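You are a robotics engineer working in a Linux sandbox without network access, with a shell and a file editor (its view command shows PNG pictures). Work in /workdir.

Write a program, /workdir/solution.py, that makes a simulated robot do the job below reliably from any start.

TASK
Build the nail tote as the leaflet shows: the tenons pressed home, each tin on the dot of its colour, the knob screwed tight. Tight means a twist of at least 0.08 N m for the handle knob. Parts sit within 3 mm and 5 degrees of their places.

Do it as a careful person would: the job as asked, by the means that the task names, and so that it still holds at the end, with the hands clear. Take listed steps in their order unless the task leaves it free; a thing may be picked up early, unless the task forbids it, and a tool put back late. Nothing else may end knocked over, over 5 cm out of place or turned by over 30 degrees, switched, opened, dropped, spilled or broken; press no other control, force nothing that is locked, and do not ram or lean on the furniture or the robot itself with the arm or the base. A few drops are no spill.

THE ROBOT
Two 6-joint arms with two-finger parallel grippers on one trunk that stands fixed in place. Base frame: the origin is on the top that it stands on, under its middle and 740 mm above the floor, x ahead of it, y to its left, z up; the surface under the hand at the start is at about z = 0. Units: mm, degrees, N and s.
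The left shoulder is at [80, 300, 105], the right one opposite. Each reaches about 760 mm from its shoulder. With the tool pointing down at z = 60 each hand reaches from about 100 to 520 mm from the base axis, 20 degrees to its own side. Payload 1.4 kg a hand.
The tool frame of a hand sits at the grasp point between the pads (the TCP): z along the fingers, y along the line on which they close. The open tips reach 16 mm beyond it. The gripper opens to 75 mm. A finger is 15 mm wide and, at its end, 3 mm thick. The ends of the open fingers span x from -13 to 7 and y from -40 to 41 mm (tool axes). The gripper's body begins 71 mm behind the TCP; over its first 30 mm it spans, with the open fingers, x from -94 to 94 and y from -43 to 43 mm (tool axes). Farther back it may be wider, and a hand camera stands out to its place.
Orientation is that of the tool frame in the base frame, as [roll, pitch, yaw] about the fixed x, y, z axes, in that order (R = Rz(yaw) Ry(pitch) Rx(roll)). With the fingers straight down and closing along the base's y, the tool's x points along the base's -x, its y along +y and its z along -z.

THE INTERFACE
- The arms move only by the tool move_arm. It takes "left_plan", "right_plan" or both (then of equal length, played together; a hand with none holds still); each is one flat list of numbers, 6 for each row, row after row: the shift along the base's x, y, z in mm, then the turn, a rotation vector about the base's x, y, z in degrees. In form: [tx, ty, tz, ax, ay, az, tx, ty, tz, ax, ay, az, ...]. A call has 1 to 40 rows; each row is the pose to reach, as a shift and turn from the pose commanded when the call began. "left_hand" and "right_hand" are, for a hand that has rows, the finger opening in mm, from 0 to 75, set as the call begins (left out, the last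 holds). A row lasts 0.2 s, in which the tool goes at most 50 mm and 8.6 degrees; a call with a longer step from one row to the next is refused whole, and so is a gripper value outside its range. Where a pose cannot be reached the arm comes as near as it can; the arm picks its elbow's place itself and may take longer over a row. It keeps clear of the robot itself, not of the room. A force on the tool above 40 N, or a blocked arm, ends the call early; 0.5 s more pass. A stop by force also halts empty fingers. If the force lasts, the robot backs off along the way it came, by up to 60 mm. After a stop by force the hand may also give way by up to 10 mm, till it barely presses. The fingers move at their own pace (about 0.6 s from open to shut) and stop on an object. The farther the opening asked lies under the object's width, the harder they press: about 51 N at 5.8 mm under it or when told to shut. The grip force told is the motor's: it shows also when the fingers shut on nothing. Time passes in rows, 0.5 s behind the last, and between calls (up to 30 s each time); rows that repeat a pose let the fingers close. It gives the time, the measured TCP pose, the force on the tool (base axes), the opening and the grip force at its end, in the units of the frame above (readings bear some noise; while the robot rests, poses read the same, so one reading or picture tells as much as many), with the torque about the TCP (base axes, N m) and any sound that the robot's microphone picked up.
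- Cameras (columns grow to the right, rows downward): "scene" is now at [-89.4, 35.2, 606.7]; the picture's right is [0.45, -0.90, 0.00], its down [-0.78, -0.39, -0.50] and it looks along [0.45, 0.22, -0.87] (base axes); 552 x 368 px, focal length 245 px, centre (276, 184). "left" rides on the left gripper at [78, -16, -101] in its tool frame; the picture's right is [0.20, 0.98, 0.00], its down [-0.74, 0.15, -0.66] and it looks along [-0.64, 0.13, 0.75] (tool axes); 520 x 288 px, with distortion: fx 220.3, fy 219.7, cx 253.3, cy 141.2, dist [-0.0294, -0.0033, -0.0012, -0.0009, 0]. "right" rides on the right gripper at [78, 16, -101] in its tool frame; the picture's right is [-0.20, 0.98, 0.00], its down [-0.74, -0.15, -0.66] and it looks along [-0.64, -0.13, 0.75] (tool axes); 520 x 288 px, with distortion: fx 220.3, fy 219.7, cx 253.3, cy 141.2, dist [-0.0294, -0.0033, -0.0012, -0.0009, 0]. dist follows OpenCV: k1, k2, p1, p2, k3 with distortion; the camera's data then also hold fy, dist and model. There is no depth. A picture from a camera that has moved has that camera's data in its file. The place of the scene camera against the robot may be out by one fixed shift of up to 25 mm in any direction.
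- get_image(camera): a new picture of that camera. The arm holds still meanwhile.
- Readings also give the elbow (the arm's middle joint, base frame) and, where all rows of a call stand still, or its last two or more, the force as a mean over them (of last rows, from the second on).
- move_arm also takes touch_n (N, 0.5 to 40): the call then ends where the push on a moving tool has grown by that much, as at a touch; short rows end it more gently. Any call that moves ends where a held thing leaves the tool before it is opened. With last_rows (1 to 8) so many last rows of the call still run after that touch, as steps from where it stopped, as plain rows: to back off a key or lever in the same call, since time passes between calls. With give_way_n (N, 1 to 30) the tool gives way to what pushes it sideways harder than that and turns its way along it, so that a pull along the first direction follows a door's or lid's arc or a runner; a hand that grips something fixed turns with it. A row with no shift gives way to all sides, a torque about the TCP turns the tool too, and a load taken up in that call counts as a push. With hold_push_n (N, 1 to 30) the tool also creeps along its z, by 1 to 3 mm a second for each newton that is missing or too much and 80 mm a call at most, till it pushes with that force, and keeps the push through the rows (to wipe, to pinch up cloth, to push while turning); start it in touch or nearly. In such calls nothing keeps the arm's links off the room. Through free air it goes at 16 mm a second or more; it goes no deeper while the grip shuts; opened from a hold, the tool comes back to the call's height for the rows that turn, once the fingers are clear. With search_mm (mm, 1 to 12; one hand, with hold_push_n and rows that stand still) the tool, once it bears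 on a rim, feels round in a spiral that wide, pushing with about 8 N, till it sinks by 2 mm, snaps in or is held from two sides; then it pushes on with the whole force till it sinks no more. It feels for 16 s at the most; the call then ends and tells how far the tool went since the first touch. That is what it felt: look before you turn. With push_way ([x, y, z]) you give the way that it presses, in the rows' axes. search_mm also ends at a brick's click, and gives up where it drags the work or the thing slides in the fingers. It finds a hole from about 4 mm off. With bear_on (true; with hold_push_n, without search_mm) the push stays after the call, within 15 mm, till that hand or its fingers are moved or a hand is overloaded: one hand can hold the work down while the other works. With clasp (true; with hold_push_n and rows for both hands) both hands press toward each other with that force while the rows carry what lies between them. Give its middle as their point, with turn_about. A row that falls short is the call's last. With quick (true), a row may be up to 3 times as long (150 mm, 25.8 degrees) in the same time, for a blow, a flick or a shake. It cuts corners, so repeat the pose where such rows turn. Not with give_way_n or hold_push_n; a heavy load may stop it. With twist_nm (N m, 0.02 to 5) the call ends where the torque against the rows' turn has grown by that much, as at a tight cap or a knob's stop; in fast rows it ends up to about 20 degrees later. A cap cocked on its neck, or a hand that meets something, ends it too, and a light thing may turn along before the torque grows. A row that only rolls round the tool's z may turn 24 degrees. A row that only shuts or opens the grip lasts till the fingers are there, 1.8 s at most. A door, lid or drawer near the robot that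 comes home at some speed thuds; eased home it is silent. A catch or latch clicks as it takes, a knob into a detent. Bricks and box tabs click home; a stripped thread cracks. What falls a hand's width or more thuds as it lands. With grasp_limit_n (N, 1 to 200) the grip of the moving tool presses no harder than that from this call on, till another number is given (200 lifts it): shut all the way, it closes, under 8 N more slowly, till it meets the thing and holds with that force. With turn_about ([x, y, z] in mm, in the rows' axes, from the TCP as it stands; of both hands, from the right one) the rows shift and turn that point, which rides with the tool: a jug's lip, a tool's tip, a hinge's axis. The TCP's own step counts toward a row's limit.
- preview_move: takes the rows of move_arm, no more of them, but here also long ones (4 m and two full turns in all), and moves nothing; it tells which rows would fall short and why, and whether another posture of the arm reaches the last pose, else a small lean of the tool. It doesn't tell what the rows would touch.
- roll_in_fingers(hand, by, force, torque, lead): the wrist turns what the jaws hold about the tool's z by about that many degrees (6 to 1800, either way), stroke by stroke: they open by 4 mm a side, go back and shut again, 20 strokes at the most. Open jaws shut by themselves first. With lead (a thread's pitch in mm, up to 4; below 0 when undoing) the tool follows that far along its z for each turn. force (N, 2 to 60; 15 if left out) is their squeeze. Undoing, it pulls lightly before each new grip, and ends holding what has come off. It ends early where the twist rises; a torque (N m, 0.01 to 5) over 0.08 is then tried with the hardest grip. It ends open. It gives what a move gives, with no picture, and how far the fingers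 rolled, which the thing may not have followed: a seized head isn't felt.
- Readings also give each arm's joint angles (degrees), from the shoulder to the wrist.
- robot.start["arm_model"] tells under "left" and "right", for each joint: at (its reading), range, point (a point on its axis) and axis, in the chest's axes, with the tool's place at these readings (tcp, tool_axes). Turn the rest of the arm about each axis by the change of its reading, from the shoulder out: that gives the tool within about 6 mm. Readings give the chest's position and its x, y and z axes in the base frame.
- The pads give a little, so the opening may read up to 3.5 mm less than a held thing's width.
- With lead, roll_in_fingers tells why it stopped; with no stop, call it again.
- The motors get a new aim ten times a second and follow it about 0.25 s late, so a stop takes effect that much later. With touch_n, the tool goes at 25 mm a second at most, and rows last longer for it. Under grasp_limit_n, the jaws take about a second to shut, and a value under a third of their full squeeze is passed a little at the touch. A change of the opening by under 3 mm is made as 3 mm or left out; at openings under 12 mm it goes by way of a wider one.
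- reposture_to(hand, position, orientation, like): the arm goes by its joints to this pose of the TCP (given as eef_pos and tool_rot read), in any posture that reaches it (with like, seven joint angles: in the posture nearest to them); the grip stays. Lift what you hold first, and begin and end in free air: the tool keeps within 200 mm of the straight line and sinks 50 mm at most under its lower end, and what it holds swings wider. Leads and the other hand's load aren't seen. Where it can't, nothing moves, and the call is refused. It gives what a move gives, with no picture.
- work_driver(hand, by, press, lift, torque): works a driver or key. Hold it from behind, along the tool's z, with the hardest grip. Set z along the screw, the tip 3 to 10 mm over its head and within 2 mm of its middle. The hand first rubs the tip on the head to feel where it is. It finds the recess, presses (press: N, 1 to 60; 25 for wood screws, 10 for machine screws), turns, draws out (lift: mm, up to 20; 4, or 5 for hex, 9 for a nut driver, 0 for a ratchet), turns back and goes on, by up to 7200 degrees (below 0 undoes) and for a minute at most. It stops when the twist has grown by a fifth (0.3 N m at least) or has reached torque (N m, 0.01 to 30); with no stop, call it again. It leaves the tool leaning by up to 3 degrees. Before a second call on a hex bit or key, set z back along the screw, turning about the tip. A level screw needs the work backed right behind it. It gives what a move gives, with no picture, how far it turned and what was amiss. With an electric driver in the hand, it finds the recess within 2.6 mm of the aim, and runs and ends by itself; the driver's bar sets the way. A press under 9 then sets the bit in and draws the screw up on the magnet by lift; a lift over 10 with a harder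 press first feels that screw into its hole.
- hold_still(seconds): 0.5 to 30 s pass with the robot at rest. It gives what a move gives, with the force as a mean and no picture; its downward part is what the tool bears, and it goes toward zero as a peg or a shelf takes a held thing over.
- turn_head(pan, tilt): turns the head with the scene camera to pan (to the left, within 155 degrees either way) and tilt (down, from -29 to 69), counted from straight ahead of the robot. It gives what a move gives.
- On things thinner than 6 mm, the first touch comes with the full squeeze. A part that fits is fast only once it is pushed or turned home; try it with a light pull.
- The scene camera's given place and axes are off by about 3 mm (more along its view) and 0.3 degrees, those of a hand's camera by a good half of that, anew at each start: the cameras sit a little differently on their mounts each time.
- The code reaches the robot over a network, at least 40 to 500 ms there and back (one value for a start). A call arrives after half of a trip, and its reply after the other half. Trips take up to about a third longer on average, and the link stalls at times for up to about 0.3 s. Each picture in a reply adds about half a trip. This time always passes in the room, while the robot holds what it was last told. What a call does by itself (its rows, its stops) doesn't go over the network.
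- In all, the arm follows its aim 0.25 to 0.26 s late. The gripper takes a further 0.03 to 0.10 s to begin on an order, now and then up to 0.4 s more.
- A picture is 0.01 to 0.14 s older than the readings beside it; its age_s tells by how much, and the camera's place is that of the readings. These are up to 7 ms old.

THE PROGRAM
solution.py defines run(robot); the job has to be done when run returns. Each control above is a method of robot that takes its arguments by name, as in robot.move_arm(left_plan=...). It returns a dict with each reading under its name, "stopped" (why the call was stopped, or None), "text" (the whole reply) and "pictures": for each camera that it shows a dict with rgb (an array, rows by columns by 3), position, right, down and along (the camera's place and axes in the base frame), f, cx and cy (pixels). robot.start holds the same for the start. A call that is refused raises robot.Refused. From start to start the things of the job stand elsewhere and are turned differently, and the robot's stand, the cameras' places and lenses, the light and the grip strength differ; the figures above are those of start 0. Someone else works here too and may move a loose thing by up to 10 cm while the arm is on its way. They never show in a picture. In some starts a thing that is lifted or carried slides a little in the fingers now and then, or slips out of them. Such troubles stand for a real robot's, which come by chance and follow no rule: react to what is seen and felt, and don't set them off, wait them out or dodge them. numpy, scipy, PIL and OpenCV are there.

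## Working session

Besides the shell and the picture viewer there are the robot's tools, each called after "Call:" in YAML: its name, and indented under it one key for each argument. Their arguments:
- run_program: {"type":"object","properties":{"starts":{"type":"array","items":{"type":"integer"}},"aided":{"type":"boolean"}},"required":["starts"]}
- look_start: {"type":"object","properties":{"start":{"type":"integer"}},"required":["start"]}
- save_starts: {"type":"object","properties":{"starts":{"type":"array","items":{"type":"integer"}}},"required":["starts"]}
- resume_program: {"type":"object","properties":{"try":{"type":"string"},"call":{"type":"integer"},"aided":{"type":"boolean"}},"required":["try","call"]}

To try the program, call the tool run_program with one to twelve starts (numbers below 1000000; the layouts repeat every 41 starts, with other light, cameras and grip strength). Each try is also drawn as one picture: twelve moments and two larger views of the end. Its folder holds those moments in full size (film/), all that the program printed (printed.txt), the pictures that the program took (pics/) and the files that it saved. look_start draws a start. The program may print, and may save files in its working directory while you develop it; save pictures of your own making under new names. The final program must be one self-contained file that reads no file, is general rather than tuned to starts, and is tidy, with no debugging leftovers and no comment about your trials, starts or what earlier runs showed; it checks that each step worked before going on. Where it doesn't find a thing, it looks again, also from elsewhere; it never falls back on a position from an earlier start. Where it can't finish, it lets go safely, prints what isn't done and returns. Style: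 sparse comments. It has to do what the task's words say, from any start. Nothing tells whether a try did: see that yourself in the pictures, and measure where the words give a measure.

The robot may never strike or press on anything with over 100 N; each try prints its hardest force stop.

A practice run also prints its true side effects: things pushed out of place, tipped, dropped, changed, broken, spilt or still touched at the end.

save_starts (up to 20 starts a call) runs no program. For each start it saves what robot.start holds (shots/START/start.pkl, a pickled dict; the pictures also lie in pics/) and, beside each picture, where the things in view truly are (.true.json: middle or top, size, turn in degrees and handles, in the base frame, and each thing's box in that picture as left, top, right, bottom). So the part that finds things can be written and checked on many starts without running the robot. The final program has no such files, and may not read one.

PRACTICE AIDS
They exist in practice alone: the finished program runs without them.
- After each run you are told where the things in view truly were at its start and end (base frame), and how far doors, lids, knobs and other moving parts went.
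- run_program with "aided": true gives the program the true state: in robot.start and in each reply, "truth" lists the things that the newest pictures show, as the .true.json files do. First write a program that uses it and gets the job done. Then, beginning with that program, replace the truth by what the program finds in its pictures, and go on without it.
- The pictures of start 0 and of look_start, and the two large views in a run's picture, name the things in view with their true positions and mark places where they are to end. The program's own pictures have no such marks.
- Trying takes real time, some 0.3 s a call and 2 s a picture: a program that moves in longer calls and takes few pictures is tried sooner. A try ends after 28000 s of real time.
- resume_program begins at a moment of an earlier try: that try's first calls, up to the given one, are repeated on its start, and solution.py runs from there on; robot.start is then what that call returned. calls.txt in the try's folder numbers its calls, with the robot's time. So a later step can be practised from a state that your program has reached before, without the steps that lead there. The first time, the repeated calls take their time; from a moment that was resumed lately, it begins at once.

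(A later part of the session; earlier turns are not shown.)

Call:
run_program:
  starts: [64,65,67,68,69,70,302,271,93,101,86,95]
  aided: true

```text
start 64: the program ran to its end; ended at 1563 s after 868 calls; force stops 0; side effects: none; picture: runs/060_start64/film.png
truly, at the start (base frame, mm): tote floor middle [253.0, 123.0, 7.0], turned -80.0 degrees; long divider middle [385.0, 90.0, 24.0], turned -90.0 degrees; tote side middle [425.0, 90.0, 24.0], turned -90.0 degrees; tote side middle [465.0, 90.0, 24.0], turned -90.0 degrees; red nail tin middle [331.0, -175.0, 29.0], turned -169.0 degrees; yellow nail tin middle [89.0, 155.0, 29.0], turned 16.0 degrees; blue nail tin middle [444.0, -234.0, 29.0], turned -141.0 degrees; white nail tin middle [120.0, 18.0, 29.0], turned -3.0 degrees; black nail tin middle [279.0, -43.0, 29.0], turned 0.0 degrees; orange nail tin middle [333.0, -262.0, 29.0], turned -16.0 degrees; handle rod middle [409.0, 340.0, 22.0], turned 0.0 degrees; cross divider middle [260.0, 297.0, 30.0], turned -90.0 degrees; cross divider middle [260.0, 339.0, 30.0], turned -90.0 degrees; tote end middle [260.0, 381.0, 87.0], turned -90.0 degrees; tote end middle [260.0, 423.0, 87.0], turned -90.0 degrees; handle knob middle [350.0, -41.0, 11.0], turned 129.0 degrees
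truly, at the end (base frame, mm): tote floor middle [249.0, 60.0, 7.0], turned -92.0 degrees; long divider middle [249.0, 60.0, 34.0], turned -92.0 degrees; tote side middle [307.0, 58.0, 34.0], turned -92.0 degrees; tote side middle [191.0, 62.0, 34.0], turned -92.0 degrees; red nail tin middle [224.0, 125.0, 43.0], turned -141.0 degrees; yellow nail tin middle [221.0, 62.0, 43.0], turned -17.0 degrees; blue nail tin middle [218.0, -1.0, 43.0], turned 142.0 degrees; white nail tin middle [282.0, 121.0, 43.0], turned 37.0 degrees; black nail tin middle [280.0, 59.0, 43.0], turned 27.0 degrees; orange nail tin middle [275.0, -4.0, 43.0], turned -34.0 degrees; handle rod middle [250.0, 61.0, 144.0], turned 178.0 degrees; cross divider middle [251.0, 91.0, 28.0], turned -92.0 degrees; cross divider middle [248.0, 29.0, 28.0], turned -93.0 degrees; tote end middle [245.0, -36.0, 85.0], turned -92.0 degrees; tote end middle [253.0, 156.0, 85.0], turned -92.0 degrees; handle knob middle [245.0, -53.0, 144.0], turned 178.0 degrees
>> DONE 1550.5
>> verdict lon 0.0 sid 0.2 sid 0.2 red 2.1 yel 1.3 blu 0.5 whi 1.6 bla 2.0 ora 0.8 rod 1.3 cro 0.8 cro 0.2 end 0.4 end 0.2 kno 1.0

start 65: the program ran to its end; ended at 1325 s after 771 calls; force stops 0; side effects: none; picture: runs/060_start65/film.png
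truly, at the start (base frame, mm): tote floor middle [179.0, 100.0, 7.0], turned 3.0 degrees; long divider middle [385.0, 40.0, 24.0], turned -90.0 degrees; tote side middle [425.0, 40.0, 24.0], turned -90.0 degrees; tote side middle [465.0, 40.0, 24.0], turned -90.0 degrees; red nail tin middle [508.0, -219.0, 29.0], turned -72.0 degrees; yellow nail tin middle [128.0, -63.0, 29.0], turned -75.0 degrees; blue nail tin middle [212.0, -47.0, 29.0], turned -171.0 degrees; white nail tin middle [319.0, -87.0, 29.0], turned -42.0 degrees; black nail tin middle [212.0, -287.0, 29.0], turned 66.0 degrees; orange nail tin middle [371.0, -164.0, 29.0], turned -114.0 degrees; handle rod middle [409.0, 290.0, 22.0], turned 0.0 degrees; cross divider middle [260.0, 247.0, 30.0], turned -90.0 degrees; cross divider middle [260.0, 289.0, 30.0], turned -90.0 degrees; tote end middle [260.0, 331.0, 87.0], turned -90.0 degrees; tote end middle [260.0, 373.0, 87.0], turned -90.0 degrees; handle knob middle [140.0, -130.0, 11.0], turned 138.0 degrees
truly, at the end (base frame, mm): tote floor middle [255.0, 78.0, 7.0], turned -90.0 degrees; long divider middle [255.0, 78.0, 34.0], turned -91.0 degrees; tote side middle [313.0, 78.0, 34.0], turned -90.0 degrees; tote side middle [197.0, 78.0, 34.0], turned -90.0 degrees; red nail tin middle [225.0, 141.0, 43.0], turned -27.0 degrees; yellow nail tin middle [227.0, 77.0, 43.0], turned -81.0 degrees; blue nail tin middle [226.0, 14.0, 43.0], turned 160.0 degrees; white nail tin middle [285.0, 140.0, 43.0], turned 48.0 degrees; black nail tin middle [283.0, 78.0, 43.0], turned 140.0 degrees; orange nail tin middle [283.0, 15.0, 43.0], turned 172.0 degrees; handle rod middle [255.0, 79.0, 143.0], turned 180.0 degrees; cross divider middle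 [255.0, 109.0, 28.0], turned -91.0 degrees; cross divider middle [255.0, 47.0, 28.0], turned -90.0 degrees; tote end middle [254.0, -18.0, 85.0], turned -90.0 degrees; tote end middle [255.0, 174.0, 85.0], turned -90.0 degrees; handle knob middle [255.0, -35.0, 143.0], turned 180.0 degrees
>> DONE 1311.7
>> verdict lon 0.0 sid 0.1 sid 0.1 red 1.2 yel 1.4 blu 1.5 whi 1.0 bla 1.0 ora 1.1 rod 1.4 cro 0.1 cro 0.0 end 1.0 end 0.2 kno 1.4

start 67: the program ran to its end; ended at 1615 s after 890 calls; force stops 0; side effects: none; picture: runs/060_start67/film.png
truly, at the start (base frame, mm): tote floor middle [312.0, 145.0, 7.0], turned -90.0 degrees; long divider middle [435.0, 140.0, 24.0], turned -90.0 degrees; tote side middle [475.0, 140.0, 24.0], turned -90.0 degrees; tote side middle [515.0, 140.0, 24.0], turned -90.0 degrees; red nail tin middle [500.0, -93.0, 29.0], turned 70.0 degrees; yellow nail tin middle [337.0, -55.0, 29.0], turned -65.0 degrees; blue nail tin middle [169.0, -6.0, 29.0], turned 120.0 degrees; white nail tin middle [127.0, 182.0, 29.0], turned -174.0 degrees; black nail tin middle [421.0, -23.0, 29.0], turned 28.0 degrees; orange nail tin middle [358.0, -140.0, 29.0], turned 10.0 degrees; handle rod middle [459.0, 390.0, 22.0], turned 0.0 degrees; cross divider middle [310.0, 347.0, 30.0], turned -90.0 degrees; cross divider middle [310.0, 389.0, 30.0], turned -90.0 degrees; tote end middle [310.0, 431.0, 87.0], turned -90.0 degrees; tote end middle [310.0, 473.0, 87.0], turned -90.0 degrees; handle knob middle [241.0, -107.0, 11.0], turned -18.0 degrees
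truly, at the end (base frame, mm): tote floor middle [255.0, 77.0, 7.0], turned -88.0 degrees; long divider middle [255.0, 77.0, 34.0], turned -88.0 degrees; tote side middle [312.0, 79.0, 34.0], turned -88.0 degrees; tote side middle [196.0, 76.0, 34.0], turned -88.0 degrees; red nail tin middle [224.0, 140.0, 43.0], turned 102.0 degrees; yellow nail tin middle [225.0, 77.0, 43.0], turned 25.0 degrees; blue nail tin middle [227.0, 14.0, 43.0], turned 154.0 degrees; white nail tin middle [282.0, 140.0, 43.0], turned 173.0 degrees; black nail tin middle [284.0, 78.0, 43.0], turned 45.0 degrees; orange nail tin middle [285.0, 14.0, 43.0], turned -81.0 degrees; handle rod middle [255.0, 78.0, 144.0], turned -178.0 degrees; cross divider middle [254.0, 108.0, 28.0], turned -88.0 degrees; cross divider middle [255.0, 46.0, 28.0], turned -88.0 degrees; tote end middle [257.0, -19.0, 85.0], turned -88.0 degrees; tote end middle [252.0, 173.0, 85.0], turned -88.0 degrees; handle knob middle [258.0, -36.0, 144.0], turned 2.0 degrees
  TROUBLE the blue is not where it was 137 [('set_tin', 2213), ('place
>> LOST blue None t 816.3 [ 159.5 -161.9    0.     0.    -0.    60. ]
>> found blue [ 108.1 -150.    29. ] tilt 0 t 882 [-0.1 -3.   0. ] 0
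>> DONE 1602.0
>> verdict lon 0.0 sid 1.1 sid 1.2 red 1.4 yel 1.3 blu 0.8 whi 0.4 bla 0.3 ora 1.4 rod 1.2 cro 0.2 cro 0.8 end 0.6 end 0.5 kno 1.1

start 68: the program ran to its end; ended at 1422 s after 865 calls; force stops 0; side effects: none; picture: runs/060_start68/film.png
truly, at the start (base frame, mm): tote floor middle [240.0, 275.0, 7.0], turned -94.0 degrees; long divider middle [435.0, 240.0, 24.0], turned -90.0 degrees; tote side middle [475.0, 240.0, 24.0], turned -90.0 degrees; tote side middle [515.0, 240.0, 24.0], turned -90.0 degrees; red nail tin middle [502.0, -28.0, 29.0], turned -174.0 degrees; yellow nail tin middle [223.0, 93.0, 29.0], turned 35.0 degrees; blue nail tin middle [435.0, 10.0, 29.0], turned 53.0 degrees; white nail tin middle [370.0, 107.0, 29.0], turned -144.0 degrees; black nail tin middle [76.0, 107.0, 29.0], turned 25.0 degrees; orange nail tin middle [239.0, -44.0, 29.0], turned -113.0 degrees; handle rod middle [459.0, 490.0, 22.0], turned 0.0 degrees; cross divider middle [310.0, 447.0, 30.0], turned -90.0 degrees; cross divider middle [310.0, 489.0, 30.0], turned -90.0 degrees; tote end middle [310.0, 531.0, 87.0], turned -90.0 degrees; tote end middle [310.0, 573.0, 87.0], turned -90.0 degrees; handle knob middle [409.0, -53.0, 11.0], turned -87.0 degrees
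truly, at the end (base frame, mm): tote floor middle [246.0, 73.0, 7.0], turned -91.0 degrees; long divider middle [246.0, 74.0, 34.0], turned -91.0 degrees; tote side middle [304.0, 73.0, 34.0], turned -91.0 degrees; tote side middle [188.0, 74.0, 34.0], turned -91.0 degrees; red nail tin middle [218.0, 136.0, 43.0], turned -145.0 degrees; yellow nail tin middle [217.0, 74.0, 43.0], turned 47.0 degrees; blue nail tin middle [217.0, 12.0, 43.0], turned 36.0 degrees; white nail tin middle [276.0, 135.0, 43.0], turned -55.0 degrees; black nail tin middle [275.0, 73.0, 43.0], turned 41.0 degrees; orange nail tin middle [275.0, 10.0, 43.0], turned 155.0 degrees; handle rod middle [246.0, 74.0, 143.0], turned 180.0 degrees; cross divider middle [246.0, 104.0, 28.0], turned -90.0 degrees; cross divider middle [246.0, 42.0, 28.0], turned -91.0 degrees; tote end middle [245.0, -23.0, 85.0], turned -91.0 degrees; tote end middle [247.0, 169.0, 85.0], turned -91.0 degrees; handle knob middle [245.0, -40.0, 143.0], turned 0.0 degrees
  TROUBLE the left arm would meet the robot 127 [('set_tin', 2213), ('
>> DONE 1408.6
>> verdict lon 1.0 sid 0.5 sid 0.5 red 0.5 yel 0.7 blu 1.4 whi 0.5 bla 0.3 ora 0.6 rod 1.4 cro 0.3 cro 0.3 end 0.1 end 0.2 kno 1.4

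start 69: the program ran to its end; ended at 1472 s after 883 calls; force stops 0; side effects: none; picture: runs/060_start69/film.png
truly, at the start (base frame, mm): tote floor middle [199.0, 79.0, 7.0], turned -163.0 degrees; long divider middle [435.0, 40.0, 24.0], turned -90.0 degrees; tote side middle [475.0, 40.0, 24.0], turned -90.0 degrees; tote side middle [515.0, 40.0, 24.0], turned -90.0 degrees; red nail tin middle [331.0, -88.0, 29.0], turned 37.0 degrees; yellow nail tin middle [364.0, -329.0, 29.0], turned -35.0 degrees; blue nail tin middle [259.0, -110.0, 29.0], turned 3.0 degrees; white nail tin middle [304.0, -184.0, 29.0], turned -12.0 degrees; black nail tin middle [507.0, -250.0, 29.0], turned 79.0 degrees; orange nail tin middle [153.0, -266.0, 29.0], turned -140.0 degrees; handle rod middle [459.0, 290.0, 22.0], turned 0.0 degrees; cross divider middle [310.0, 247.0, 30.0], turned -90.0 degrees; cross divider middle [310.0, 289.0, 30.0], turned -90.0 degrees; tote end middle [310.0, 331.0, 87.0], turned -90.0 degrees; tote end middle [310.0, 373.0, 87.0], turned -90.0 degrees; handle knob middle [79.0, -80.0, 11.0], turned 154.0 degrees
truly, at the end (base frame, mm): tote floor middle [267.0, 89.0, 7.0], turned -90.0 degrees; long divider middle [267.0, 89.0, 34.0], turned -91.0 degrees; tote side middle [325.0, 88.0, 34.0], turned -90.0 degrees; tote side middle [209.0, 89.0, 34.0], turned -90.0 degrees; red nail tin middle [238.0, 153.0, 43.0], turned 68.0 degrees; yellow nail tin middle [238.0, 89.0, 43.0], turned 9.0 degrees; blue nail tin middle [238.0, 26.0, 43.0], turned -11.0 degrees; white nail tin middle [297.0, 152.0, 43.0], turned 92.0 degrees; black nail tin middle [295.0, 89.0, 43.0], turned 128.0 degrees; orange nail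 tin middle [296.0, 26.0, 43.0], turned -142.0 degrees; handle rod middle [266.0, 89.0, 144.0], turned 0.0 degrees; cross divider middle [267.0, 120.0, 28.0], turned -90.0 degrees; cross divider middle [267.0, 58.0, 28.0], turned -90.0 degrees; tote end middle [267.0, -7.0, 85.0], turned -90.0 degrees; tote end middle [267.0, 185.0, 85.0], turned -90.0 degrees; handle knob middle [266.0, -25.0, 144.0], turned 180.0 degrees
  TROUBLE the left arm cannot stand there 65 [('fit_panel', 2327), ('i
>> DONE 1460.2
>> verdict lon 0.0 sid 0.9 sid 0.1 red 1.5 yel 0.0 blu 0.5 whi 1.1 bla 1.0 ora 0.4 rod 1.0 cro 0.1 cro 0.1 end 0.2 end 0.2 kno 0.8

start 70: the program ran to its end; ended at 5973 s after 1055 calls; force stops 0; side effects: none; picture: runs/060_start70/film.png
truly, at the start (base frame, mm): tote floor middle [260.0, 130.0, 7.0], turned -99.0 degrees; long divider middle [385.0, 90.0, 24.0], turned -90.0 degrees; tote side middle [425.0, 90.0, 24.0], turned -90.0 degrees; tote side middle [465.0, 90.0, 24.0], turned -90.0 degrees; red nail tin middle [338.0, -168.0, 29.0], turned -10.0 degrees; yellow nail tin middle [421.0, -143.0, 29.0], turned 141.0 degrees; blue nail tin middle [93.0, -71.0, 29.0], turned 5.0 degrees; white nail tin middle [300.0, -60.0, 29.0], turned 168.0 degrees; black nail tin middle [87.0, -158.0, 29.0], turned 149.0 degrees; orange nail tin middle [84.0, 78.0, 29.0], turned 177.0 degrees; handle rod middle [409.0, 340.0, 22.0], turned 0.0 degrees; cross divider middle [260.0, 297.0, 30.0], turned -90.0 degrees; cross divider middle [260.0, 339.0, 30.0], turned -90.0 degrees; tote end middle [260.0, 381.0, 87.0], turned -90.0 degrees; tote end middle [260.0, 423.0, 87.0], turned -90.0 degrees; handle knob middle [184.0, -54.0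, 11.0], turned 115.0 degrees
truly, at the end (base frame, mm): tote floor middle [263.0, 65.0, 7.0], turned -90.0 degrees; long divider middle [262.0, 65.0, 34.0], turned -91.0 degrees; tote side middle [321.0, 65.0, 34.0], turned -91.0 degrees; tote side middle [205.0, 65.0, 34.0], turned -91.0 degrees; red nail tin middle [235.0, 128.0, 43.0], turned 20.0 degrees; yellow nail tin middle [248.0, -408.0, 20.0], turned -107.0 degrees; blue nail tin middle [93.0, -71.0, 29.0], turned 5.0 degrees; white nail tin middle [292.0, 127.0, 43.0], turned -71.0 degrees; black nail tin middle [291.0, 65.0, 43.0], turned -167.0 degrees; orange nail tin middle [291.0, 3.0, 43.0], turned 115.0 degrees; handle rod middle [409.0, 340.0, 22.0], turned 0.0 degrees; cross divider middle [263.0, 96.0, 28.0], turned -90.0 degrees; cross divider middle [262.0, 34.0, 28.0], turned -90.0 degrees; tote end middle [262.0, -31.0, 85.0], turned -90.0 degrees; tote end middle [263.0, 161.0, 85.0], turned -90.0 degrees; handle knob middle [244.0, -311.0, 11.0], turned 89.0 degrees
>> slid cross 1 20.5 41
  TROUBLE the cross 1 has slid in the fingers 41 [('fit_panel', 2327),
  TROUBLE the yellow is not where it was 138 [('set_tin', 2213), ('pla
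>> LOST yellow right t 889.1 [263.5  44.1 106.5   4.3  -1.9  50.5]
>> LOST knob None t 894.1 [ 257.2 -258.8   -0.    -0.    -0.    14.7]
  TROUBLE the yellow is not where it was 164 [('recover', 2754), ('hun
  TROUBLE the yellow is not where it was 190 [('recover', 2754), ('hun
  TROUBLE the yellow is not where it was 216 [('recover', 2754), ('hun
  TROUBLE the yellow is not where it was 242 [('recover', 2754), ('hun
  TROUBLE the yellow is not where it was 268 [('recover', 2754), ('hun
  TROUBLE the yellow is not where it was 294 [('recover', 2754), ('hun
  TROUBLE the yellow is not where it was 320 [('recover', 2754), ('hun
  TROUBLE the yellow is not where it was 346 [('recover', 2754), ('hun
  TROUBLE the yellow is not where it was 372 [('recover', 2754), ('hun
  TROUBLE the yellow is not where it was 398 [('recover', 2754), ('hun
  TROUBLE the yellow is not where it was 424 [('recover', 2754), ('hun
>> verdict lon 1.0 sid 1.0 sid 1.0 red 0.1 yel 474.2 blu 158.9 whi 1.1 bla 1.2 ora 1.0 rod 334.4 cro 0.6 cro 0.5 end 0.6 end 1.8 kno 294.2
CRASH Lost('the yellow is not where it was') [('attempt', 2773), ('recover', 2754), ('hunt', 2951), ('hunt', 1854)]

start 302: the program ran to its end; ended at 700 s after 347 calls; force stops 0; side effects: none; picture: runs/060_start302/film.png
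truly, at the start (base frame, mm): tote floor middle [250.0, 284.0, 7.0], turned 0.0 degrees; long divider middle [435.0, 240.0, 24.0], turned -90.0 degrees; tote side middle [475.0, 240.0, 24.0], turned -90.0 degrees; tote side middle [515.0, 240.0, 24.0], turned -90.0 degrees; red nail tin middle [316.0, 128.0, 29.0], turned -157.0 degrees; yellow nail tin middle [452.0, 45.0, 29.0], turned 73.0 degrees; blue nail tin middle [378.0, -95.0, 29.0], turned -174.0 degrees; white nail tin middle [74.0, 66.0, 29.0], turned 57.0 degrees; black nail tin middle [237.0, 120.0, 29.0], turned 49.0 degrees; orange nail tin middle [292.0, 31.0, 29.0], turned -64.0 degrees; handle rod middle [459.0, 490.0, 22.0], turned 0.0 degrees; cross divider middle [310.0, 447.0, 30.0], turned -90.0 degrees; cross divider middle [310.0, 489.0, 30.0], turned -90.0 degrees; tote end middle [310.0, 531.0, 87.0], turned -90.0 degrees; tote end middle [310.0, 573.0, 87.0], turned -90.0 degrees; handle knob middle [11.0, 190.0, 11.0], turned -61.0 degrees
truly, at the end (base frame, mm): tote floor middle [186.0, 17.0, 7.0], turned -93.0 degrees; long divider middle [435.0, 240.0, 24.0], turned -90.0 degrees; tote side middle [475.0, 240.0, 24.0], turned -90.0 degrees; tote side middle [515.0, 240.0, 24.0], turned -90.0 degrees; red nail tin middle [164.0, -136.0, 29.0], turned 158.0 degrees; yellow nail tin middle [452.0, 45.0, 29.0], turned 73.0 degrees; blue nail tin middle [378.0, -95.0, 29.0], turned -174.0 degrees; white nail tin middle [74.0, 66.0, 29.0], turned 57.0 degrees; black nail tin middle [257.0, -153.0, 29.0], turned 6.0 degrees; orange nail tin middle [199.0, -254.0, 29.0], turned 132.0 degrees; handle rod middle [459.0, 490.0, 22.0], turned 0.0 degrees; cross divider middle [188.0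, 48.0, 28.0], turned -93.0 degrees; cross divider middle [360.0, 2.0, 26.0], turned -15.0 degrees; tote end middle [310.0, 531.0, 87.0], turned -90.0 degrees; tote end middle [310.0, 573.0, 87.0], turned -90.0 degrees; handle knob middle [11.0, 190.0, 11.0], turned -61.0 degrees
  TROUBLE the tote has been pushed 51 [('fit_panel', 2327), ('insert_p
>> slid cross 2 20.0 54
  TROUBLE the cross 2 has slid in the fingers 54 [('fit_panel', 2327),
  TROUBLE the left arm would meet the robot 59 [('fit_panel', 2327), (
  TROUBLE the left arm would meet the robot 64 [('fit_panel', 2327), (
  TROUBLE the left arm would meet the robot 69 [('fit_panel', 2327), (
  TROUBLE the left arm would meet the robot 74 [('fit_panel', 2327), (
  TROUBLE the left arm would meet the robot 79 [('fit_panel', 2327), (
  TROUBLE the left arm would meet the robot 84 [('fit_panel', 2327), (
  TROUBLE the left arm would meet the robot 89 [('fit_panel', 2327), (
  TROUBLE the left arm would meet the robot 94 [('fit_panel', 2327), (
  TROUBLE the left arm would meet the robot 99 [('fit_panel', 2327), (
  TROUBLE the left arm would meet the robot 104 [('fit_panel', 2327), 
>> verdict lon 334.4 sid 323.3 sid 353.0 red 217.4 yel 296.4 blu 230.3 whi 145.4 bla 174.2 ora 207.9 rod 559.6 cro 0.4 cro 176.3 end 434.8 end 475.3 k
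CRASH Refusal('the left arm would meet the robot') [('guide', 1265), ('send', 2905), ('send', 1077), ('vet', 1116)]

start 271: the program ran to its end; ended at 675 s after 321 calls; force stops 0; side effects: none; picture: runs/060_start271/film.png
truly, at the start (base frame, mm): tote floor middle [310.0, 270.0, 7.0], turned -90.0 degrees; long divider middle [435.0, 240.0, 24.0], turned -90.0 degrees; tote side middle [475.0, 240.0, 24.0], turned -90.0 degrees; tote side middle [515.0, 240.0, 24.0], turned -90.0 degrees; red nail tin middle [466.0, 75.0, 29.0], turned -117.0 degrees; yellow nail tin middle [160.0, 348.0, 29.0], turned -38.0 degrees; blue nail tin middle [272.0, 68.0, 29.0], turned -162.0 degrees; white nail tin middle [359.0, 75.0, 29.0], turned -41.0 degrees; black nail tin middle [351.0, -89.0, 29.0], turned 75.0 degrees; orange nail tin middle [142.0, 153.0, 29.0], turned -140.0 degrees; handle rod middle [459.0, 490.0, 22.0], turned 0.0 degrees; cross divider middle [310.0, 447.0, 30.0], turned -90.0 degrees; cross divider middle [310.0, 489.0, 30.0], turned -90.0 degrees; tote end middle [310.0, 531.0, 87.0], turned -90.0 degrees; tote end middle [310.0, 573.0, 87.0], turned -90.0 degrees; handle knob middle [38.0, 172.0, 11.0], turned 54.0 degrees
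truly, at the end (base frame, mm): tote floor middle [266.0, 82.0, 7.0], turned -92.0 degrees; long divider middle [266.0, 82.0, 34.0], turned -92.0 degrees; tote side middle [325.0, 79.0, 34.0], turned -92.0 degrees; tote side middle [515.0, 240.0, 24.0], turned -90.0 degrees; red nail tin middle [466.0, 75.0, 29.0], turned -117.0 degrees; yellow nail tin middle [160.0, 348.0, 29.0], turned -38.0 degrees; blue nail tin middle [200.0, -262.0, 29.0], turned 18.0 degrees; white nail tin middle [256.0, -164.0, 29.0], turned -53.0 degrees; black nail tin middle [351.0, -89.0, 29.0], turned 75.0 degrees; orange nail tin middle [142.0, 153.0, 29.0], turned -140.0 degrees; handle rod middle [459.0, 490.0, 22.0], turned 0.0 degrees; cross divider middle [267.0, 113.0, 28.0], turned -92.0 degrees; cross divider middle [265.0, 51.0, 28.0], turned -92.0 degrees; tote end middle [263.0, -14.0, 85.0], turned -92.0 degrees; tote end middle [270.0, 178.0, 85.0], turned -92.0 degrees; handle knob middle [38.0, 172.0, 11.0], turned 54.0 degrees
  TROUBLE no hand can bring the side 2 to its place 87 [('fit_panel', 
  TROUBLE no hand can bring the side 2 to its place 88 [('fit_panel', 
  TROUBLE no hand can bring the side 2 to its place 89 [('fit_panel', 
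  TROUBLE no hand can bring the side 2 to its place 90 [('fit_panel', 
  TROUBLE no hand can bring the side 2 to its place 91 [('fit_panel', 
  TROUBLE no hand can bring the side 2 to its place 92 [('fit_panel', 
  TROUBLE no hand can bring the side 2 to its place 93 [('fit_panel', 
  TROUBLE no hand can bring the side 2 to its place 94 [('fit_panel', 
  TROUBLE no hand can bring the side 2 to its place 95 [('fit_panel', 
  TROUBLE no hand can bring the side 2 to its place 96 [('fit_panel', 
  TROUBLE no hand can bring the side 2 to its place 97 [('fit_panel', 
  TROUBLE no hand can bring the side 2 to its place 98 [('fit_panel', 
>> verdict lon 0.0 sid 1.3 sid 249.5 red 237.7 yel 276.2 blu 285.1 whi 310.4 bla 179.4 ora 202.4 rod 467.5 cro 0.2 cro 0.2 end 0.7 end 0.3 kno 330.6
CRASH Blocked('no hand can bring the side 2 to its place') [('run', 2961), ('attempt', 2774), ('fit_panel', 2327), ('insert_panel', 2348)]

start 93: the program ran to its end; ended at 1682 s after 869 calls; force stops 0; side effects: none; picture: runs/060_start93/film.png
truly, at the start (base frame, mm): tote floor middle [231.0, 85.0, 7.0], turned 162.0 degrees; long divider middle [435.0, 40.0, 24.0], turned -90.0 degrees; tote side middle [475.0, 40.0, 24.0], turned -90.0 degrees; tote side middle [515.0, 40.0, 24.0], turned -90.0 degrees; red nail tin middle [165.0, -297.0, 29.0], turned -9.0 degrees; yellow nail tin middle [285.0, -174.0, 29.0], turned 75.0 degrees; blue nail tin middle [508.0, -272.0, 29.0], turned -4.0 degrees; white nail tin middle [133.0, -94.0, 29.0], turned 163.0 degrees; black nail tin middle [323.0, -322.0, 29.0], turned -169.0 degrees; orange nail tin middle [454.0, -184.0, 29.0], turned -98.0 degrees; handle rod middle [459.0, 290.0, 22.0], turned 0.0 degrees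; cross divider middle [310.0, 247.0, 30.0], turned -90.0 degrees; cross divider middle [310.0, 289.0, 30.0], turned -90.0 degrees; tote end middle [310.0, 331.0, 87.0], turned -90.0 degrees; tote end middle [310.0, 373.0, 87.0], turned -90.0 degrees; handle knob middle [207.0, -66.0, 11.0], turned -53.0 degrees
truly, at the end (base frame, mm): tote floor middle [248.0, 73.0, 7.0], turned -91.0 degrees; long divider middle [248.0, 73.0, 34.0], turned -91.0 degrees; tote side middle [306.0, 72.0, 34.0], turned -91.0 degrees; tote side middle [190.0, 73.0, 34.0], turned -91.0 degrees; red nail tin middle [219.0, 136.0, 43.0], turned 84.0 degrees; yellow nail tin middle [219.0, 73.0, 43.0], turned 119.0 degrees; blue nail tin middle [219.0, 10.0, 43.0], turned -51.0 degrees; white nail tin middle [279.0, 134.0, 43.0], turned 176.0 degrees; black nail tin middle [277.0, 71.0, 43.0], turned -124.0 degrees; orange nail tin middle [276.0, 9.0, 43.0], turned 79.0 degrees; handle rod middle [248.0, 73.0, 143.0], turned -1.0 degrees; cross divider middle [249.0, 104.0, 28.0], turned -91.0 degrees; cross divider middle [248.0, 42.0, 28.0], turned -91.0 degrees; tote end middle [247.0, -23.0, 85.0], turned -91.0 degrees; tote end middle [250.0, 169.0, 85.0], turned -91.0 degrees; handle knob middle [247.0, -41.0, 143.0], turned -1.0 degrees
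  TROUBLE the red is not where it was 117 [('set_tin', 2213), ('place_
>> LOST red None t 660.3 [ 160.2 -301.7   -0.    -0.    -0.     0. ]
>> found red [ 160.2 -302.1   29. ] tilt 0 t 731 [4.8 5.1 0. ] 0
  TROUBLE the red is not where it was 124 [('set_tin', 2213), ('place_
>> LOST red None t 739.3 [ 159.7 -301.6    0.    -0.    -0.    -0.1]
>> found red [ 160.3 -302.4   29. ] tilt 0 t 808 [4.7 5.4 0. ] 0
  TROUBLE the blue is not where it was 154 [('set_tin', 2213), ('place
>> LOST blue None t 962.3 [ 278.1 -159.9    0.     0.    -0.    30. ]
>> found blue [298.8 -89.   29. ] tilt 0 t 1051 [ 2.2  6.  -0. ] 0
>> DONE 1669.5
>> verdict lon 0.0 sid 0.0 sid 1.0 red 1.1 yel 0.5 blu 1.5 whi 1.3 bla 1.5 ora 1.0 rod 1.0 cro 0.4 cro 0.5 end 0.7 end 0.3 kno 1.4

start 101: the program ran to its end; ended at 1442 s after 791 calls; force stops 0; side effects: none; picture: runs/060_start101/film.png
truly, at the start (base frame, mm): tote floor middle [264.0, 139.0, 7.0], turned -96.0 degrees; long divider middle [385.0, 140.0, 24.0], turned -90.0 degrees; tote side middle [425.0, 140.0, 24.0], turned -90.0 degrees; tote side middle [465.0, 140.0, 24.0], turned -90.0 degrees; red nail tin middle [443.0, -23.0, 29.0], turned -68.0 degrees; yellow nail tin middle [12.0, -95.0, 29.0], turned -74.0 degrees; blue nail tin middle [214.0, -76.0, 29.0], turned -52.0 degrees; white nail tin middle [411.0, -98.0, 29.0], turned 149.0 degrees; black nail tin middle [544.0, -87.0, 29.0], turned 78.0 degrees; orange nail tin middle [169.0, -146.0, 29.0], turned -6.0 degrees; handle rod middle [409.0, 390.0, 22.0], turned 0.0 degrees; cross divider middle [260.0, 347.0, 30.0], turned -90.0 degrees; cross divider middle [260.0, 389.0, 30.0], turned -90.0 degrees; tote end middle [260.0, 431.0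, 87.0], turned -90.0 degrees; tote end middle [260.0, 473.0, 87.0], turned -90.0 degrees; handle knob middle [118.0, 99.0, 11.0], turned 9.0 degrees
truly, at the end (base frame, mm): tote floor middle [260.0, 84.0, 7.0], turned -90.0 degrees; long divider middle [260.0, 83.0, 34.0], turned -90.0 degrees; tote side middle [318.0, 84.0, 34.0], turned -90.0 degrees; tote side middle [202.0, 83.0, 34.0], turned -90.0 degrees; red nail tin middle [232.0, 147.0, 43.0], turned -37.0 degrees; yellow nail tin middle [233.0, 83.0, 43.0], turned -120.0 degrees; blue nail tin middle [232.0, 20.0, 43.0], turned -112.0 degrees; white nail tin middle [289.0, 147.0, 43.0], turned -117.0 degrees; black nail tin middle [290.0, 85.0, 43.0], turned 50.0 degrees; orange nail tin middle [290.0, 20.0, 43.0], turned -53.0 degrees; handle rod middle [260.0, 84.0, 143.0], turned 1.0 degrees; cross divider middle [260.0, 115.0, 28.0], turned -89.0 degrees; cross divider middle [260.0, 53.0, 28.0], turned -90.0 degrees; tote end middle [261.0, -12.0, 85.0], turned -90.0 degrees; tote end middle [260.0, 180.0, 85.0], turned -90.0 degrees; handle knob middle [262.0, -30.0, 143.0], turned -179.0 degrees
>> DONE 1428.9
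>> verdict lon 1.0 sid 0.2 sid 0.8 red 1.3 yel 2.2 blu 1.7 whi 0.4 bla 1.3 ora 1.8 rod 1.0 cro 0.1 cro 0.1 end 0.7 end 0.3 kno 2.0

start 86: the program ran to its end; ended at 1782 s after 809 calls; force stops 0; side effects: none; picture: runs/060_start86/film.png
truly, at the start (base frame, mm): tote floor middle [213.0, 55.0, 7.0], turned -17.0 degrees; long divider middle [435.0, 40.0, 24.0], turned -90.0 degrees; tote side middle [475.0, 40.0, 24.0], turned -90.0 degrees; tote side middle [515.0, 40.0, 24.0], turned -90.0 degrees; red nail tin middle [384.0, 156.0, 29.0], turned 2.0 degrees; yellow nail tin middle [404.0, -141.0, 29.0], turned -38.0 degrees; blue nail tin middle [537.0, -195.0, 29.0], turned -147.0 degrees; white nail tin middle [231.0, -214.0, 29.0], turned -125.0 degrees; black nail tin middle [441.0, -213.0, 29.0], turned -58.0 degrees; orange nail tin middle [306.0, -213.0, 29.0], turned -165.0 degrees; handle rod middle [459.0, 290.0, 22.0], turned 0.0 degrees; cross divider middle [310.0, 247.0, 30.0], turned -90.0 degrees; cross divider middle [310.0, 289.0, 30.0], turned -90.0 degrees; tote end middle [310.0, 331.0, 87.0], turned -90.0 degrees; tote end middle [310.0, 373.0, 87.0], turned -90.0 degrees; handle knob middle [233.0, -95.0, 11.0], turned 145.0 degrees
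truly, at the end (base frame, mm): tote floor middle [265.0, 78.0, 7.0], turned -90.0 degrees; long divider middle [265.0, 78.0, 34.0], turned -90.0 degrees; tote side middle [323.0, 78.0, 34.0], turned -90.0 degrees; tote side middle [207.0, 78.0, 34.0], turned -90.0 degrees; red nail tin middle [236.0, 141.0, 43.0], turned -17.0 degrees; yellow nail tin middle [235.0, 78.0, 43.0], turned 7.0 degrees; blue nail tin middle [237.0, 16.0, 43.0], turned -133.0 degrees; white nail tin middle [294.0, 140.0, 43.0], turned 9.0 degrees; black nail tin middle [294.0, 79.0, 43.0], turned -29.0 degrees; orange nail tin middle [294.0, 16.0, 43.0], turned 134.0 degrees; handle rod middle [265.0, 79.0, 144.0], turned -180.0 degrees; cross divider middle [265.0, 109.0, 28.0], turned -90.0 degrees; cross divider middle [265.0, 47.0, 28.0], turned -90.0 degrees; tote end middle [265.0, -18.0, 85.0], turned -90.0 degrees; tote end middle [265.0, 174.0, 85.0], turned -90.0 degrees; handle knob middle [265.0, -35.0, 144.0], turned -180.0 degrees
>> slid end 2 35.6 60
  TROUBLE the end 2 has slid in the fingers 60 [('fit_panel', 2327), (
>> slid end 2 35.3 65
  TROUBLE the end 2 has slid in the fingers 65 [('fit_panel', 2327), (
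  TROUBLE the red is not where it was 126 [('set_tin', 2213), ('place_
>> LOST red None t 813.4 [374.1 150.7  -0.   -0.   -0.    0. ]
>> found red [362.2  57.   29. ] tilt 0 t 936 [9.8 5.  0. ] 0
>> DONE 1768.4
>> verdict lon 0.0 sid 0.0 sid 0.1 red 0.5 yel 1.0 blu 1.1 whi 0.5 bla 1.0 ora 0.5 rod 1.1 cro 0.0 cro 0.0 end 0.1 end 0.1 kno 1.1

start 95: the program ran to its end; ended at 1731 s after 855 calls; force stops 0; side effects: none; picture: runs/060_start95/film.png
truly, at the start (base frame, mm): tote floor middle [220.0, 87.0, 7.0], turned 147.0 degrees; long divider middle [435.0, 40.0, 24.0], turned -90.0 degrees; tote side middle [475.0, 40.0, 24.0], turned -90.0 degrees; tote side middle [515.0, 40.0, 24.0], turned -90.0 degrees; red nail tin middle [466.0, -166.0, 29.0], turned -66.0 degrees; yellow nail tin middle [189.0, -277.0, 29.0], turned -87.0 degrees; blue nail tin middle [260.0, -268.0, 29.0], turned 75.0 degrees; white nail tin middle [488.0, -273.0, 29.0], turned 89.0 degrees; black nail tin middle [374.0, -230.0, 29.0], turned 36.0 degrees; orange nail tin middle [272.0, -185.0, 29.0], turned -176.0 degrees; handle rod middle [459.0, 290.0, 22.0], turned 0.0 degrees; cross divider middle [310.0, 247.0, 30.0], turned -90.0 degrees; cross divider middle [310.0, 289.0, 30.0], turned -90.0 degrees; tote end middle [310.0, 331.0, 87.0], turned -90.0 degrees; tote end middle [310.0, 373.0, 87.0], turned -90.0 degrees; handle knob middle [129.0, -113.0, 11.0], turned 157.0 degrees
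truly, at the end (base frame, mm): tote floor middle [264.0, 64.0, 7.0], turned -91.0 degrees; long divider middle [264.0, 64.0, 34.0], turned -91.0 degrees; tote side middle [322.0, 64.0, 34.0], turned -91.0 degrees; tote side middle [206.0, 65.0, 34.0], turned -91.0 degrees; red nail tin middle [236.0, 129.0, 43.0], turned -18.0 degrees; yellow nail tin middle [234.0, 65.0, 43.0], turned 123.0 degrees; blue nail tin middle [235.0, 2.0, 43.0], turned 89.0 degrees; white nail tin middle [293.0, 127.0, 43.0], turned -153.0 degrees; black nail tin middle [294.0, 65.0, 43.0], turned 65.0 degrees; orange nail tin middle [292.0, 2.0, 43.0], turned 120.0 degrees; handle rod middle [265.0, 65.0, 144.0], turned 179.0 degrees; cross divider middle [265.0, 95.0, 28.0], turned -90.0 degrees; cross divider middle [264.0, 33.0, 28.0], turned -91.0 degrees; tote end middle [263.0, -32.0, 85.0], turned -91.0 degrees; tote end middle [265.0, 160.0, 85.0], turned -91.0 degrees; handle knob middle [263.0, -49.0, 144.0], turned 179.0 degrees
  TROUBLE the white is not where it was 91 [('set_tin', 2213), ('place
>> LOST white None t 506.2 [495.4 490.7   0.    0.    0.   -0. ]
>> found white [542.6 527.6  47.7] tilt 26 t 729 [ -54.6 -800.6  -18.7] 0
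  TROUBLE the white is not where it was 108 [('set_tin', 2213), ('plac
>> LOST white None t 732.8 [531.8 534.4  21.6   7.3  25.3 -31.3]
>> found white [ 474.  -266.5   29. ] tilt 0 t 790 [14.  -6.5 -0. ] 0
>> DONE 1718.0
>> verdict lon 0.0 sid 0.8 sid 0.2 red 2.1 yel 1.2 blu 0.9 whi 1.3 bla 1.7 ora 0.9 rod 1.5 cro 0.6 cro 0.4 end 0.4 end 0.3 kno 1.2
```

```bash
cd /workdir; grep -v '^  grip' runs/060_start70/log.txt | cut -c1-190 | awk '/== CK yellow/,0' | head -60
```

```text
== CK yellow tin call 533 pic 136 t 868.6
  tin right 11.8 10.0
  see 137 r yellow 0.63
  see 138 r yellow 0.56
  pick yellow right [  1.3   0.  -21.9] [-0.7  0.6  0.7] [-0.7  0.6  0.7] 11.8
  !! t=887 stopped in row 9 (right hand): the held thing left the tool; the commanded pose is now the measured one ['stopped in row 9 (right hand): the held thing left the tool; the commande
  TROUBLE the yellow is not where it was 138 [('set_tin', 2213), ('place_tin', 2226), ('go', 1870), ('go', 1224)]
>> LOST yellow right t 889.1 [263.5  44.1 106.5   4.3  -1.9  50.5]
  see 139 s floor 0.54 long 0.66 side1 0.48 side2 0.69 cross1 0.65 cross2 0.61 end1 0.59 end2 0.62 rod 0.26 white 0.55 black 0.53 orange 0.63 red 0.53 tote 0.60
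>> LOST knob None t 894.1 [ 257.2 -258.8   -0.    -0.    -0.    14.7]
  see 140 s floor 0.55 long 0.66 side1 0.49 side2 0.69 cross1 0.66 cross2 0.62 end1 0.60 end2 0.62 rod 0.27 white 0.55 black 0.53 orange 0.63 red 0.53 tote 0.60
  see 141 l floor 0.38 long 0.65 side1 0.58 side2 0.78 cross1 0.71 cross2 0.59 end1 0.65 end2 0.63 rod 0.35 white 0.47 black 0.43 orange 0.64 red 0.63 blue 0.66 tote 0.60
  see 142 l yellow 0.35
  hunt yellow left 142 -0.03 0.35 264.2 [250.4 155.5  90.1  89.   17.2 -14.7]
  see 143 r floor 0.67 long 0.37 side1 0.59 side2 0.59 cross1 0.73 cross2 0.62 end1 0.46 end2 0.80 rod 0.47 white 0.71 red 0.51 tote 0.58
  see 144 r 
  hunt yellow right 144 0.0 0 289.1 [466.5 -49.   14.6 -16.2  15.5 -78.6]
  see 145 l floor 0.47 long 0.79 side1 0.48 side2 0.73 cross1 0.72 cross2 0.63 end1 0.63 end2 0.55 rod 0.53 white 0.48 black 0.44 orange 0.54 red 0.49 tote 0.62
  see 146 l 
  hunt yellow left 146 0.01 0 5.2 [ 454.7  -44.3   16.4  -42.3   22.1 -131.3]
  see 147 r floor 0.68 long 0.74 side1 0.73 side2 0.74 cross1 0.55 cross2 0.61 end1 0.61 end2 0.55 white 0.72 black 0.43 orange 0.56 blue 0.58 tote 0.63
  see 148 r yellow 0.56
  hunt yellow right 148 -0.0 0.56 51.0 [ 466.3    4.9   21.2  -30.1   16.8 -128.7]
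  see 149 l floor 0.53 long 0.57 side1 0.59 side2 0.52 cross1 0.48 cross2 0.39 end1 0.69 end2 0.39 white 0.50 black 0.38 orange 0.64 blue 0.62 tote 0.52
  see 150 l yellow 0.43
  hunt yellow left 150 -0.03 0.43 19.0 [472.6  41.8  32.9  84.1  39.6 -45.8]
  see 151 r floor 0.43 long 0.77 side1 0.42 side2 0.79 cross1 0.62 cross2 0.68 end1 0.57 end2 0.60 rod 0.50 white 0.53 black 0.50 orange 0.51 red 0.58 blue 0.80 tote 0.63
  see 152 r yellow 0.47
  hunt yellow right 152 -0.0 0.47 17.8 [465.2   3.2  20.4  19.9  15.6 106.7]
  see 153 l floor 0.59 long 0.74 side1 0.62 side2 0.69 cross1 0.60 cross2 0.65 end1 0.58 end2 0.61 rod 0.72 white 0.35 black 0.66 orange 0.69 red 0.40 blue 0.58 tote 0.62
  see 154 l yellow 0.40
  hunt yellow left 154 -0.02 0.4 4.4 [466.7   4.8  19.2  25.4  17.6 109. ]
  see 155 r floor 0.60 long 0.84 side1 0.50 side2 0.72 cross1 0.72 cross2 0.76 end1 0.70 end2 0.65 white 0.87 black 0.31 red 0.00 blue 0.59 tote 0.66
  see 156 r yellow 0.40
  hunt yellow right 156 -0.02 0.4 1.6 [466.5   4.1  19.4  21.7  17.5 108.6]
  see 157 l floor 0.51 long 0.66 side1 0.56 side2 0.75 cross1 0.71 cross2 0.63 end1 0.59 end2 0.65 rod 0.50 white 0.56 black 0.47 orange 0.50 red 0.68 tote 0.63
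  see 158 l yellow 0.59
  hunt yellow left 158 -0.02 0.59 1.0 [466.9   4.6  20.1  22.2  17.7 109.7]
  see 159 r floor 0.63 long 0.75 side1 0.76 side2 0.72 cross1 0.77 cross2 0.57 end1 0.55 end2 0.62 white 0.65 black 0.52 orange 0.60 red 0.58 blue 0.63 tote 0.63
  see 160 r yellow 0.36
  hunt yellow right 160 -0.04 0.36 0.7 [467.6   4.3  19.8  22.1  18.1 111.2]
  see 161 l floor 0.39 long 0.75 side1 0.60 side2 0.64 cross1 0.67 cross2 0.59 end1 0.50 end2 0.56 white 0.45 black 0.38 orange 0.51 red 0.48 blue 0.59 tote 0.54
  see 162 l 
  hunt yellow left 162 -0.05 0 1.4 [467.9   4.3  18.6  24.4  16.5 116.5]
  see 163 r floor 0.51 long 0.65 side1 0.50 side2 0.75 cross1 0.64 cross2 0.73 end1 0.58 end2 0.60 rod 0.49 white 0.55 black 0.50 orange 0.58 red 0.66 tote 0.64
  see 164 r yellow 0.57
  hunt yellow right 164 -0.04 0.57 1.4 [467.6   4.3  19.8  22.1  18.1 111.2]
  TROUBLE the yellow is not where it was 164 [('recover', 2754), ('hunt', 2951), ('hunt', 1854)]
  see 165 s floor 0.55 long 0.66 side1 0.49 side2 0.69 cross1 0.65 cross2 0.62 end1 0.59 end2 0.64 rod 0.26 white 0.56 black 0.53 orange 0.64 red 0.55 tote 0.60
  see 166 s floor 0.56 long 0.66 side1 0.49 side2 0.69 cross1 0.65 cross2 0.62 end1 0.60 end2 0.63 rod 0.26 white 0.55 black 0.53 orange 0.64 red 0.55 tote 0.60
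  see 167 l floor 0.39 long 0.65 side1 0.59 side2 0.80 cross1 0.73 cross2 0.60 end1 0.65 end2 0.64 rod 0.44 white 0.42 black 0.48 orange 0.58 red 0.67 blue 0.67 tote 0.61
  see 168 l yellow 0.38
  hunt yellow left 168 -0.01 0.38 22.9 [ 252.7  156.8   89.7    8.4 -120.8  120.1]
  see 169 r floor 0.69 long 0.60 side1 0.65 side2 0.56 cross1 0.76 cross2 0.64 end1 0.47 end2 0.78 rod 0.43 white 0.67 red 0.54 tote 0.59
  see 170 r yellow 0.35
  hunt yellow right 170 -0.06 0.35 172.4 [ 244.4  -14.9  206.7 -151.5   46.1  -58.3]
  see 171 l floor 0.52 long 0.71 side1 0.46 side2 0.72 cross1 0.69 cross2 0.58 end1 0.63 end2 0.55 rod 0.52 white 0.44 black 0.47 orange 0.48 red 0.47 tote 0.61
  see 172 l yellow 0.41
  hunt yellow left 172 -0.01 0.41 257.4 [469.5   2.2  21.4  -4.9  23.2 -31.3]
  see 173 r floor 0.67 side1 0.76 side2 0.73 cross1 0.75 cross2 0.65 end1 0.62 end2 0.57 white 0.66 black 0.46 orange 0.66 blue 0.58 tote 0.65
```

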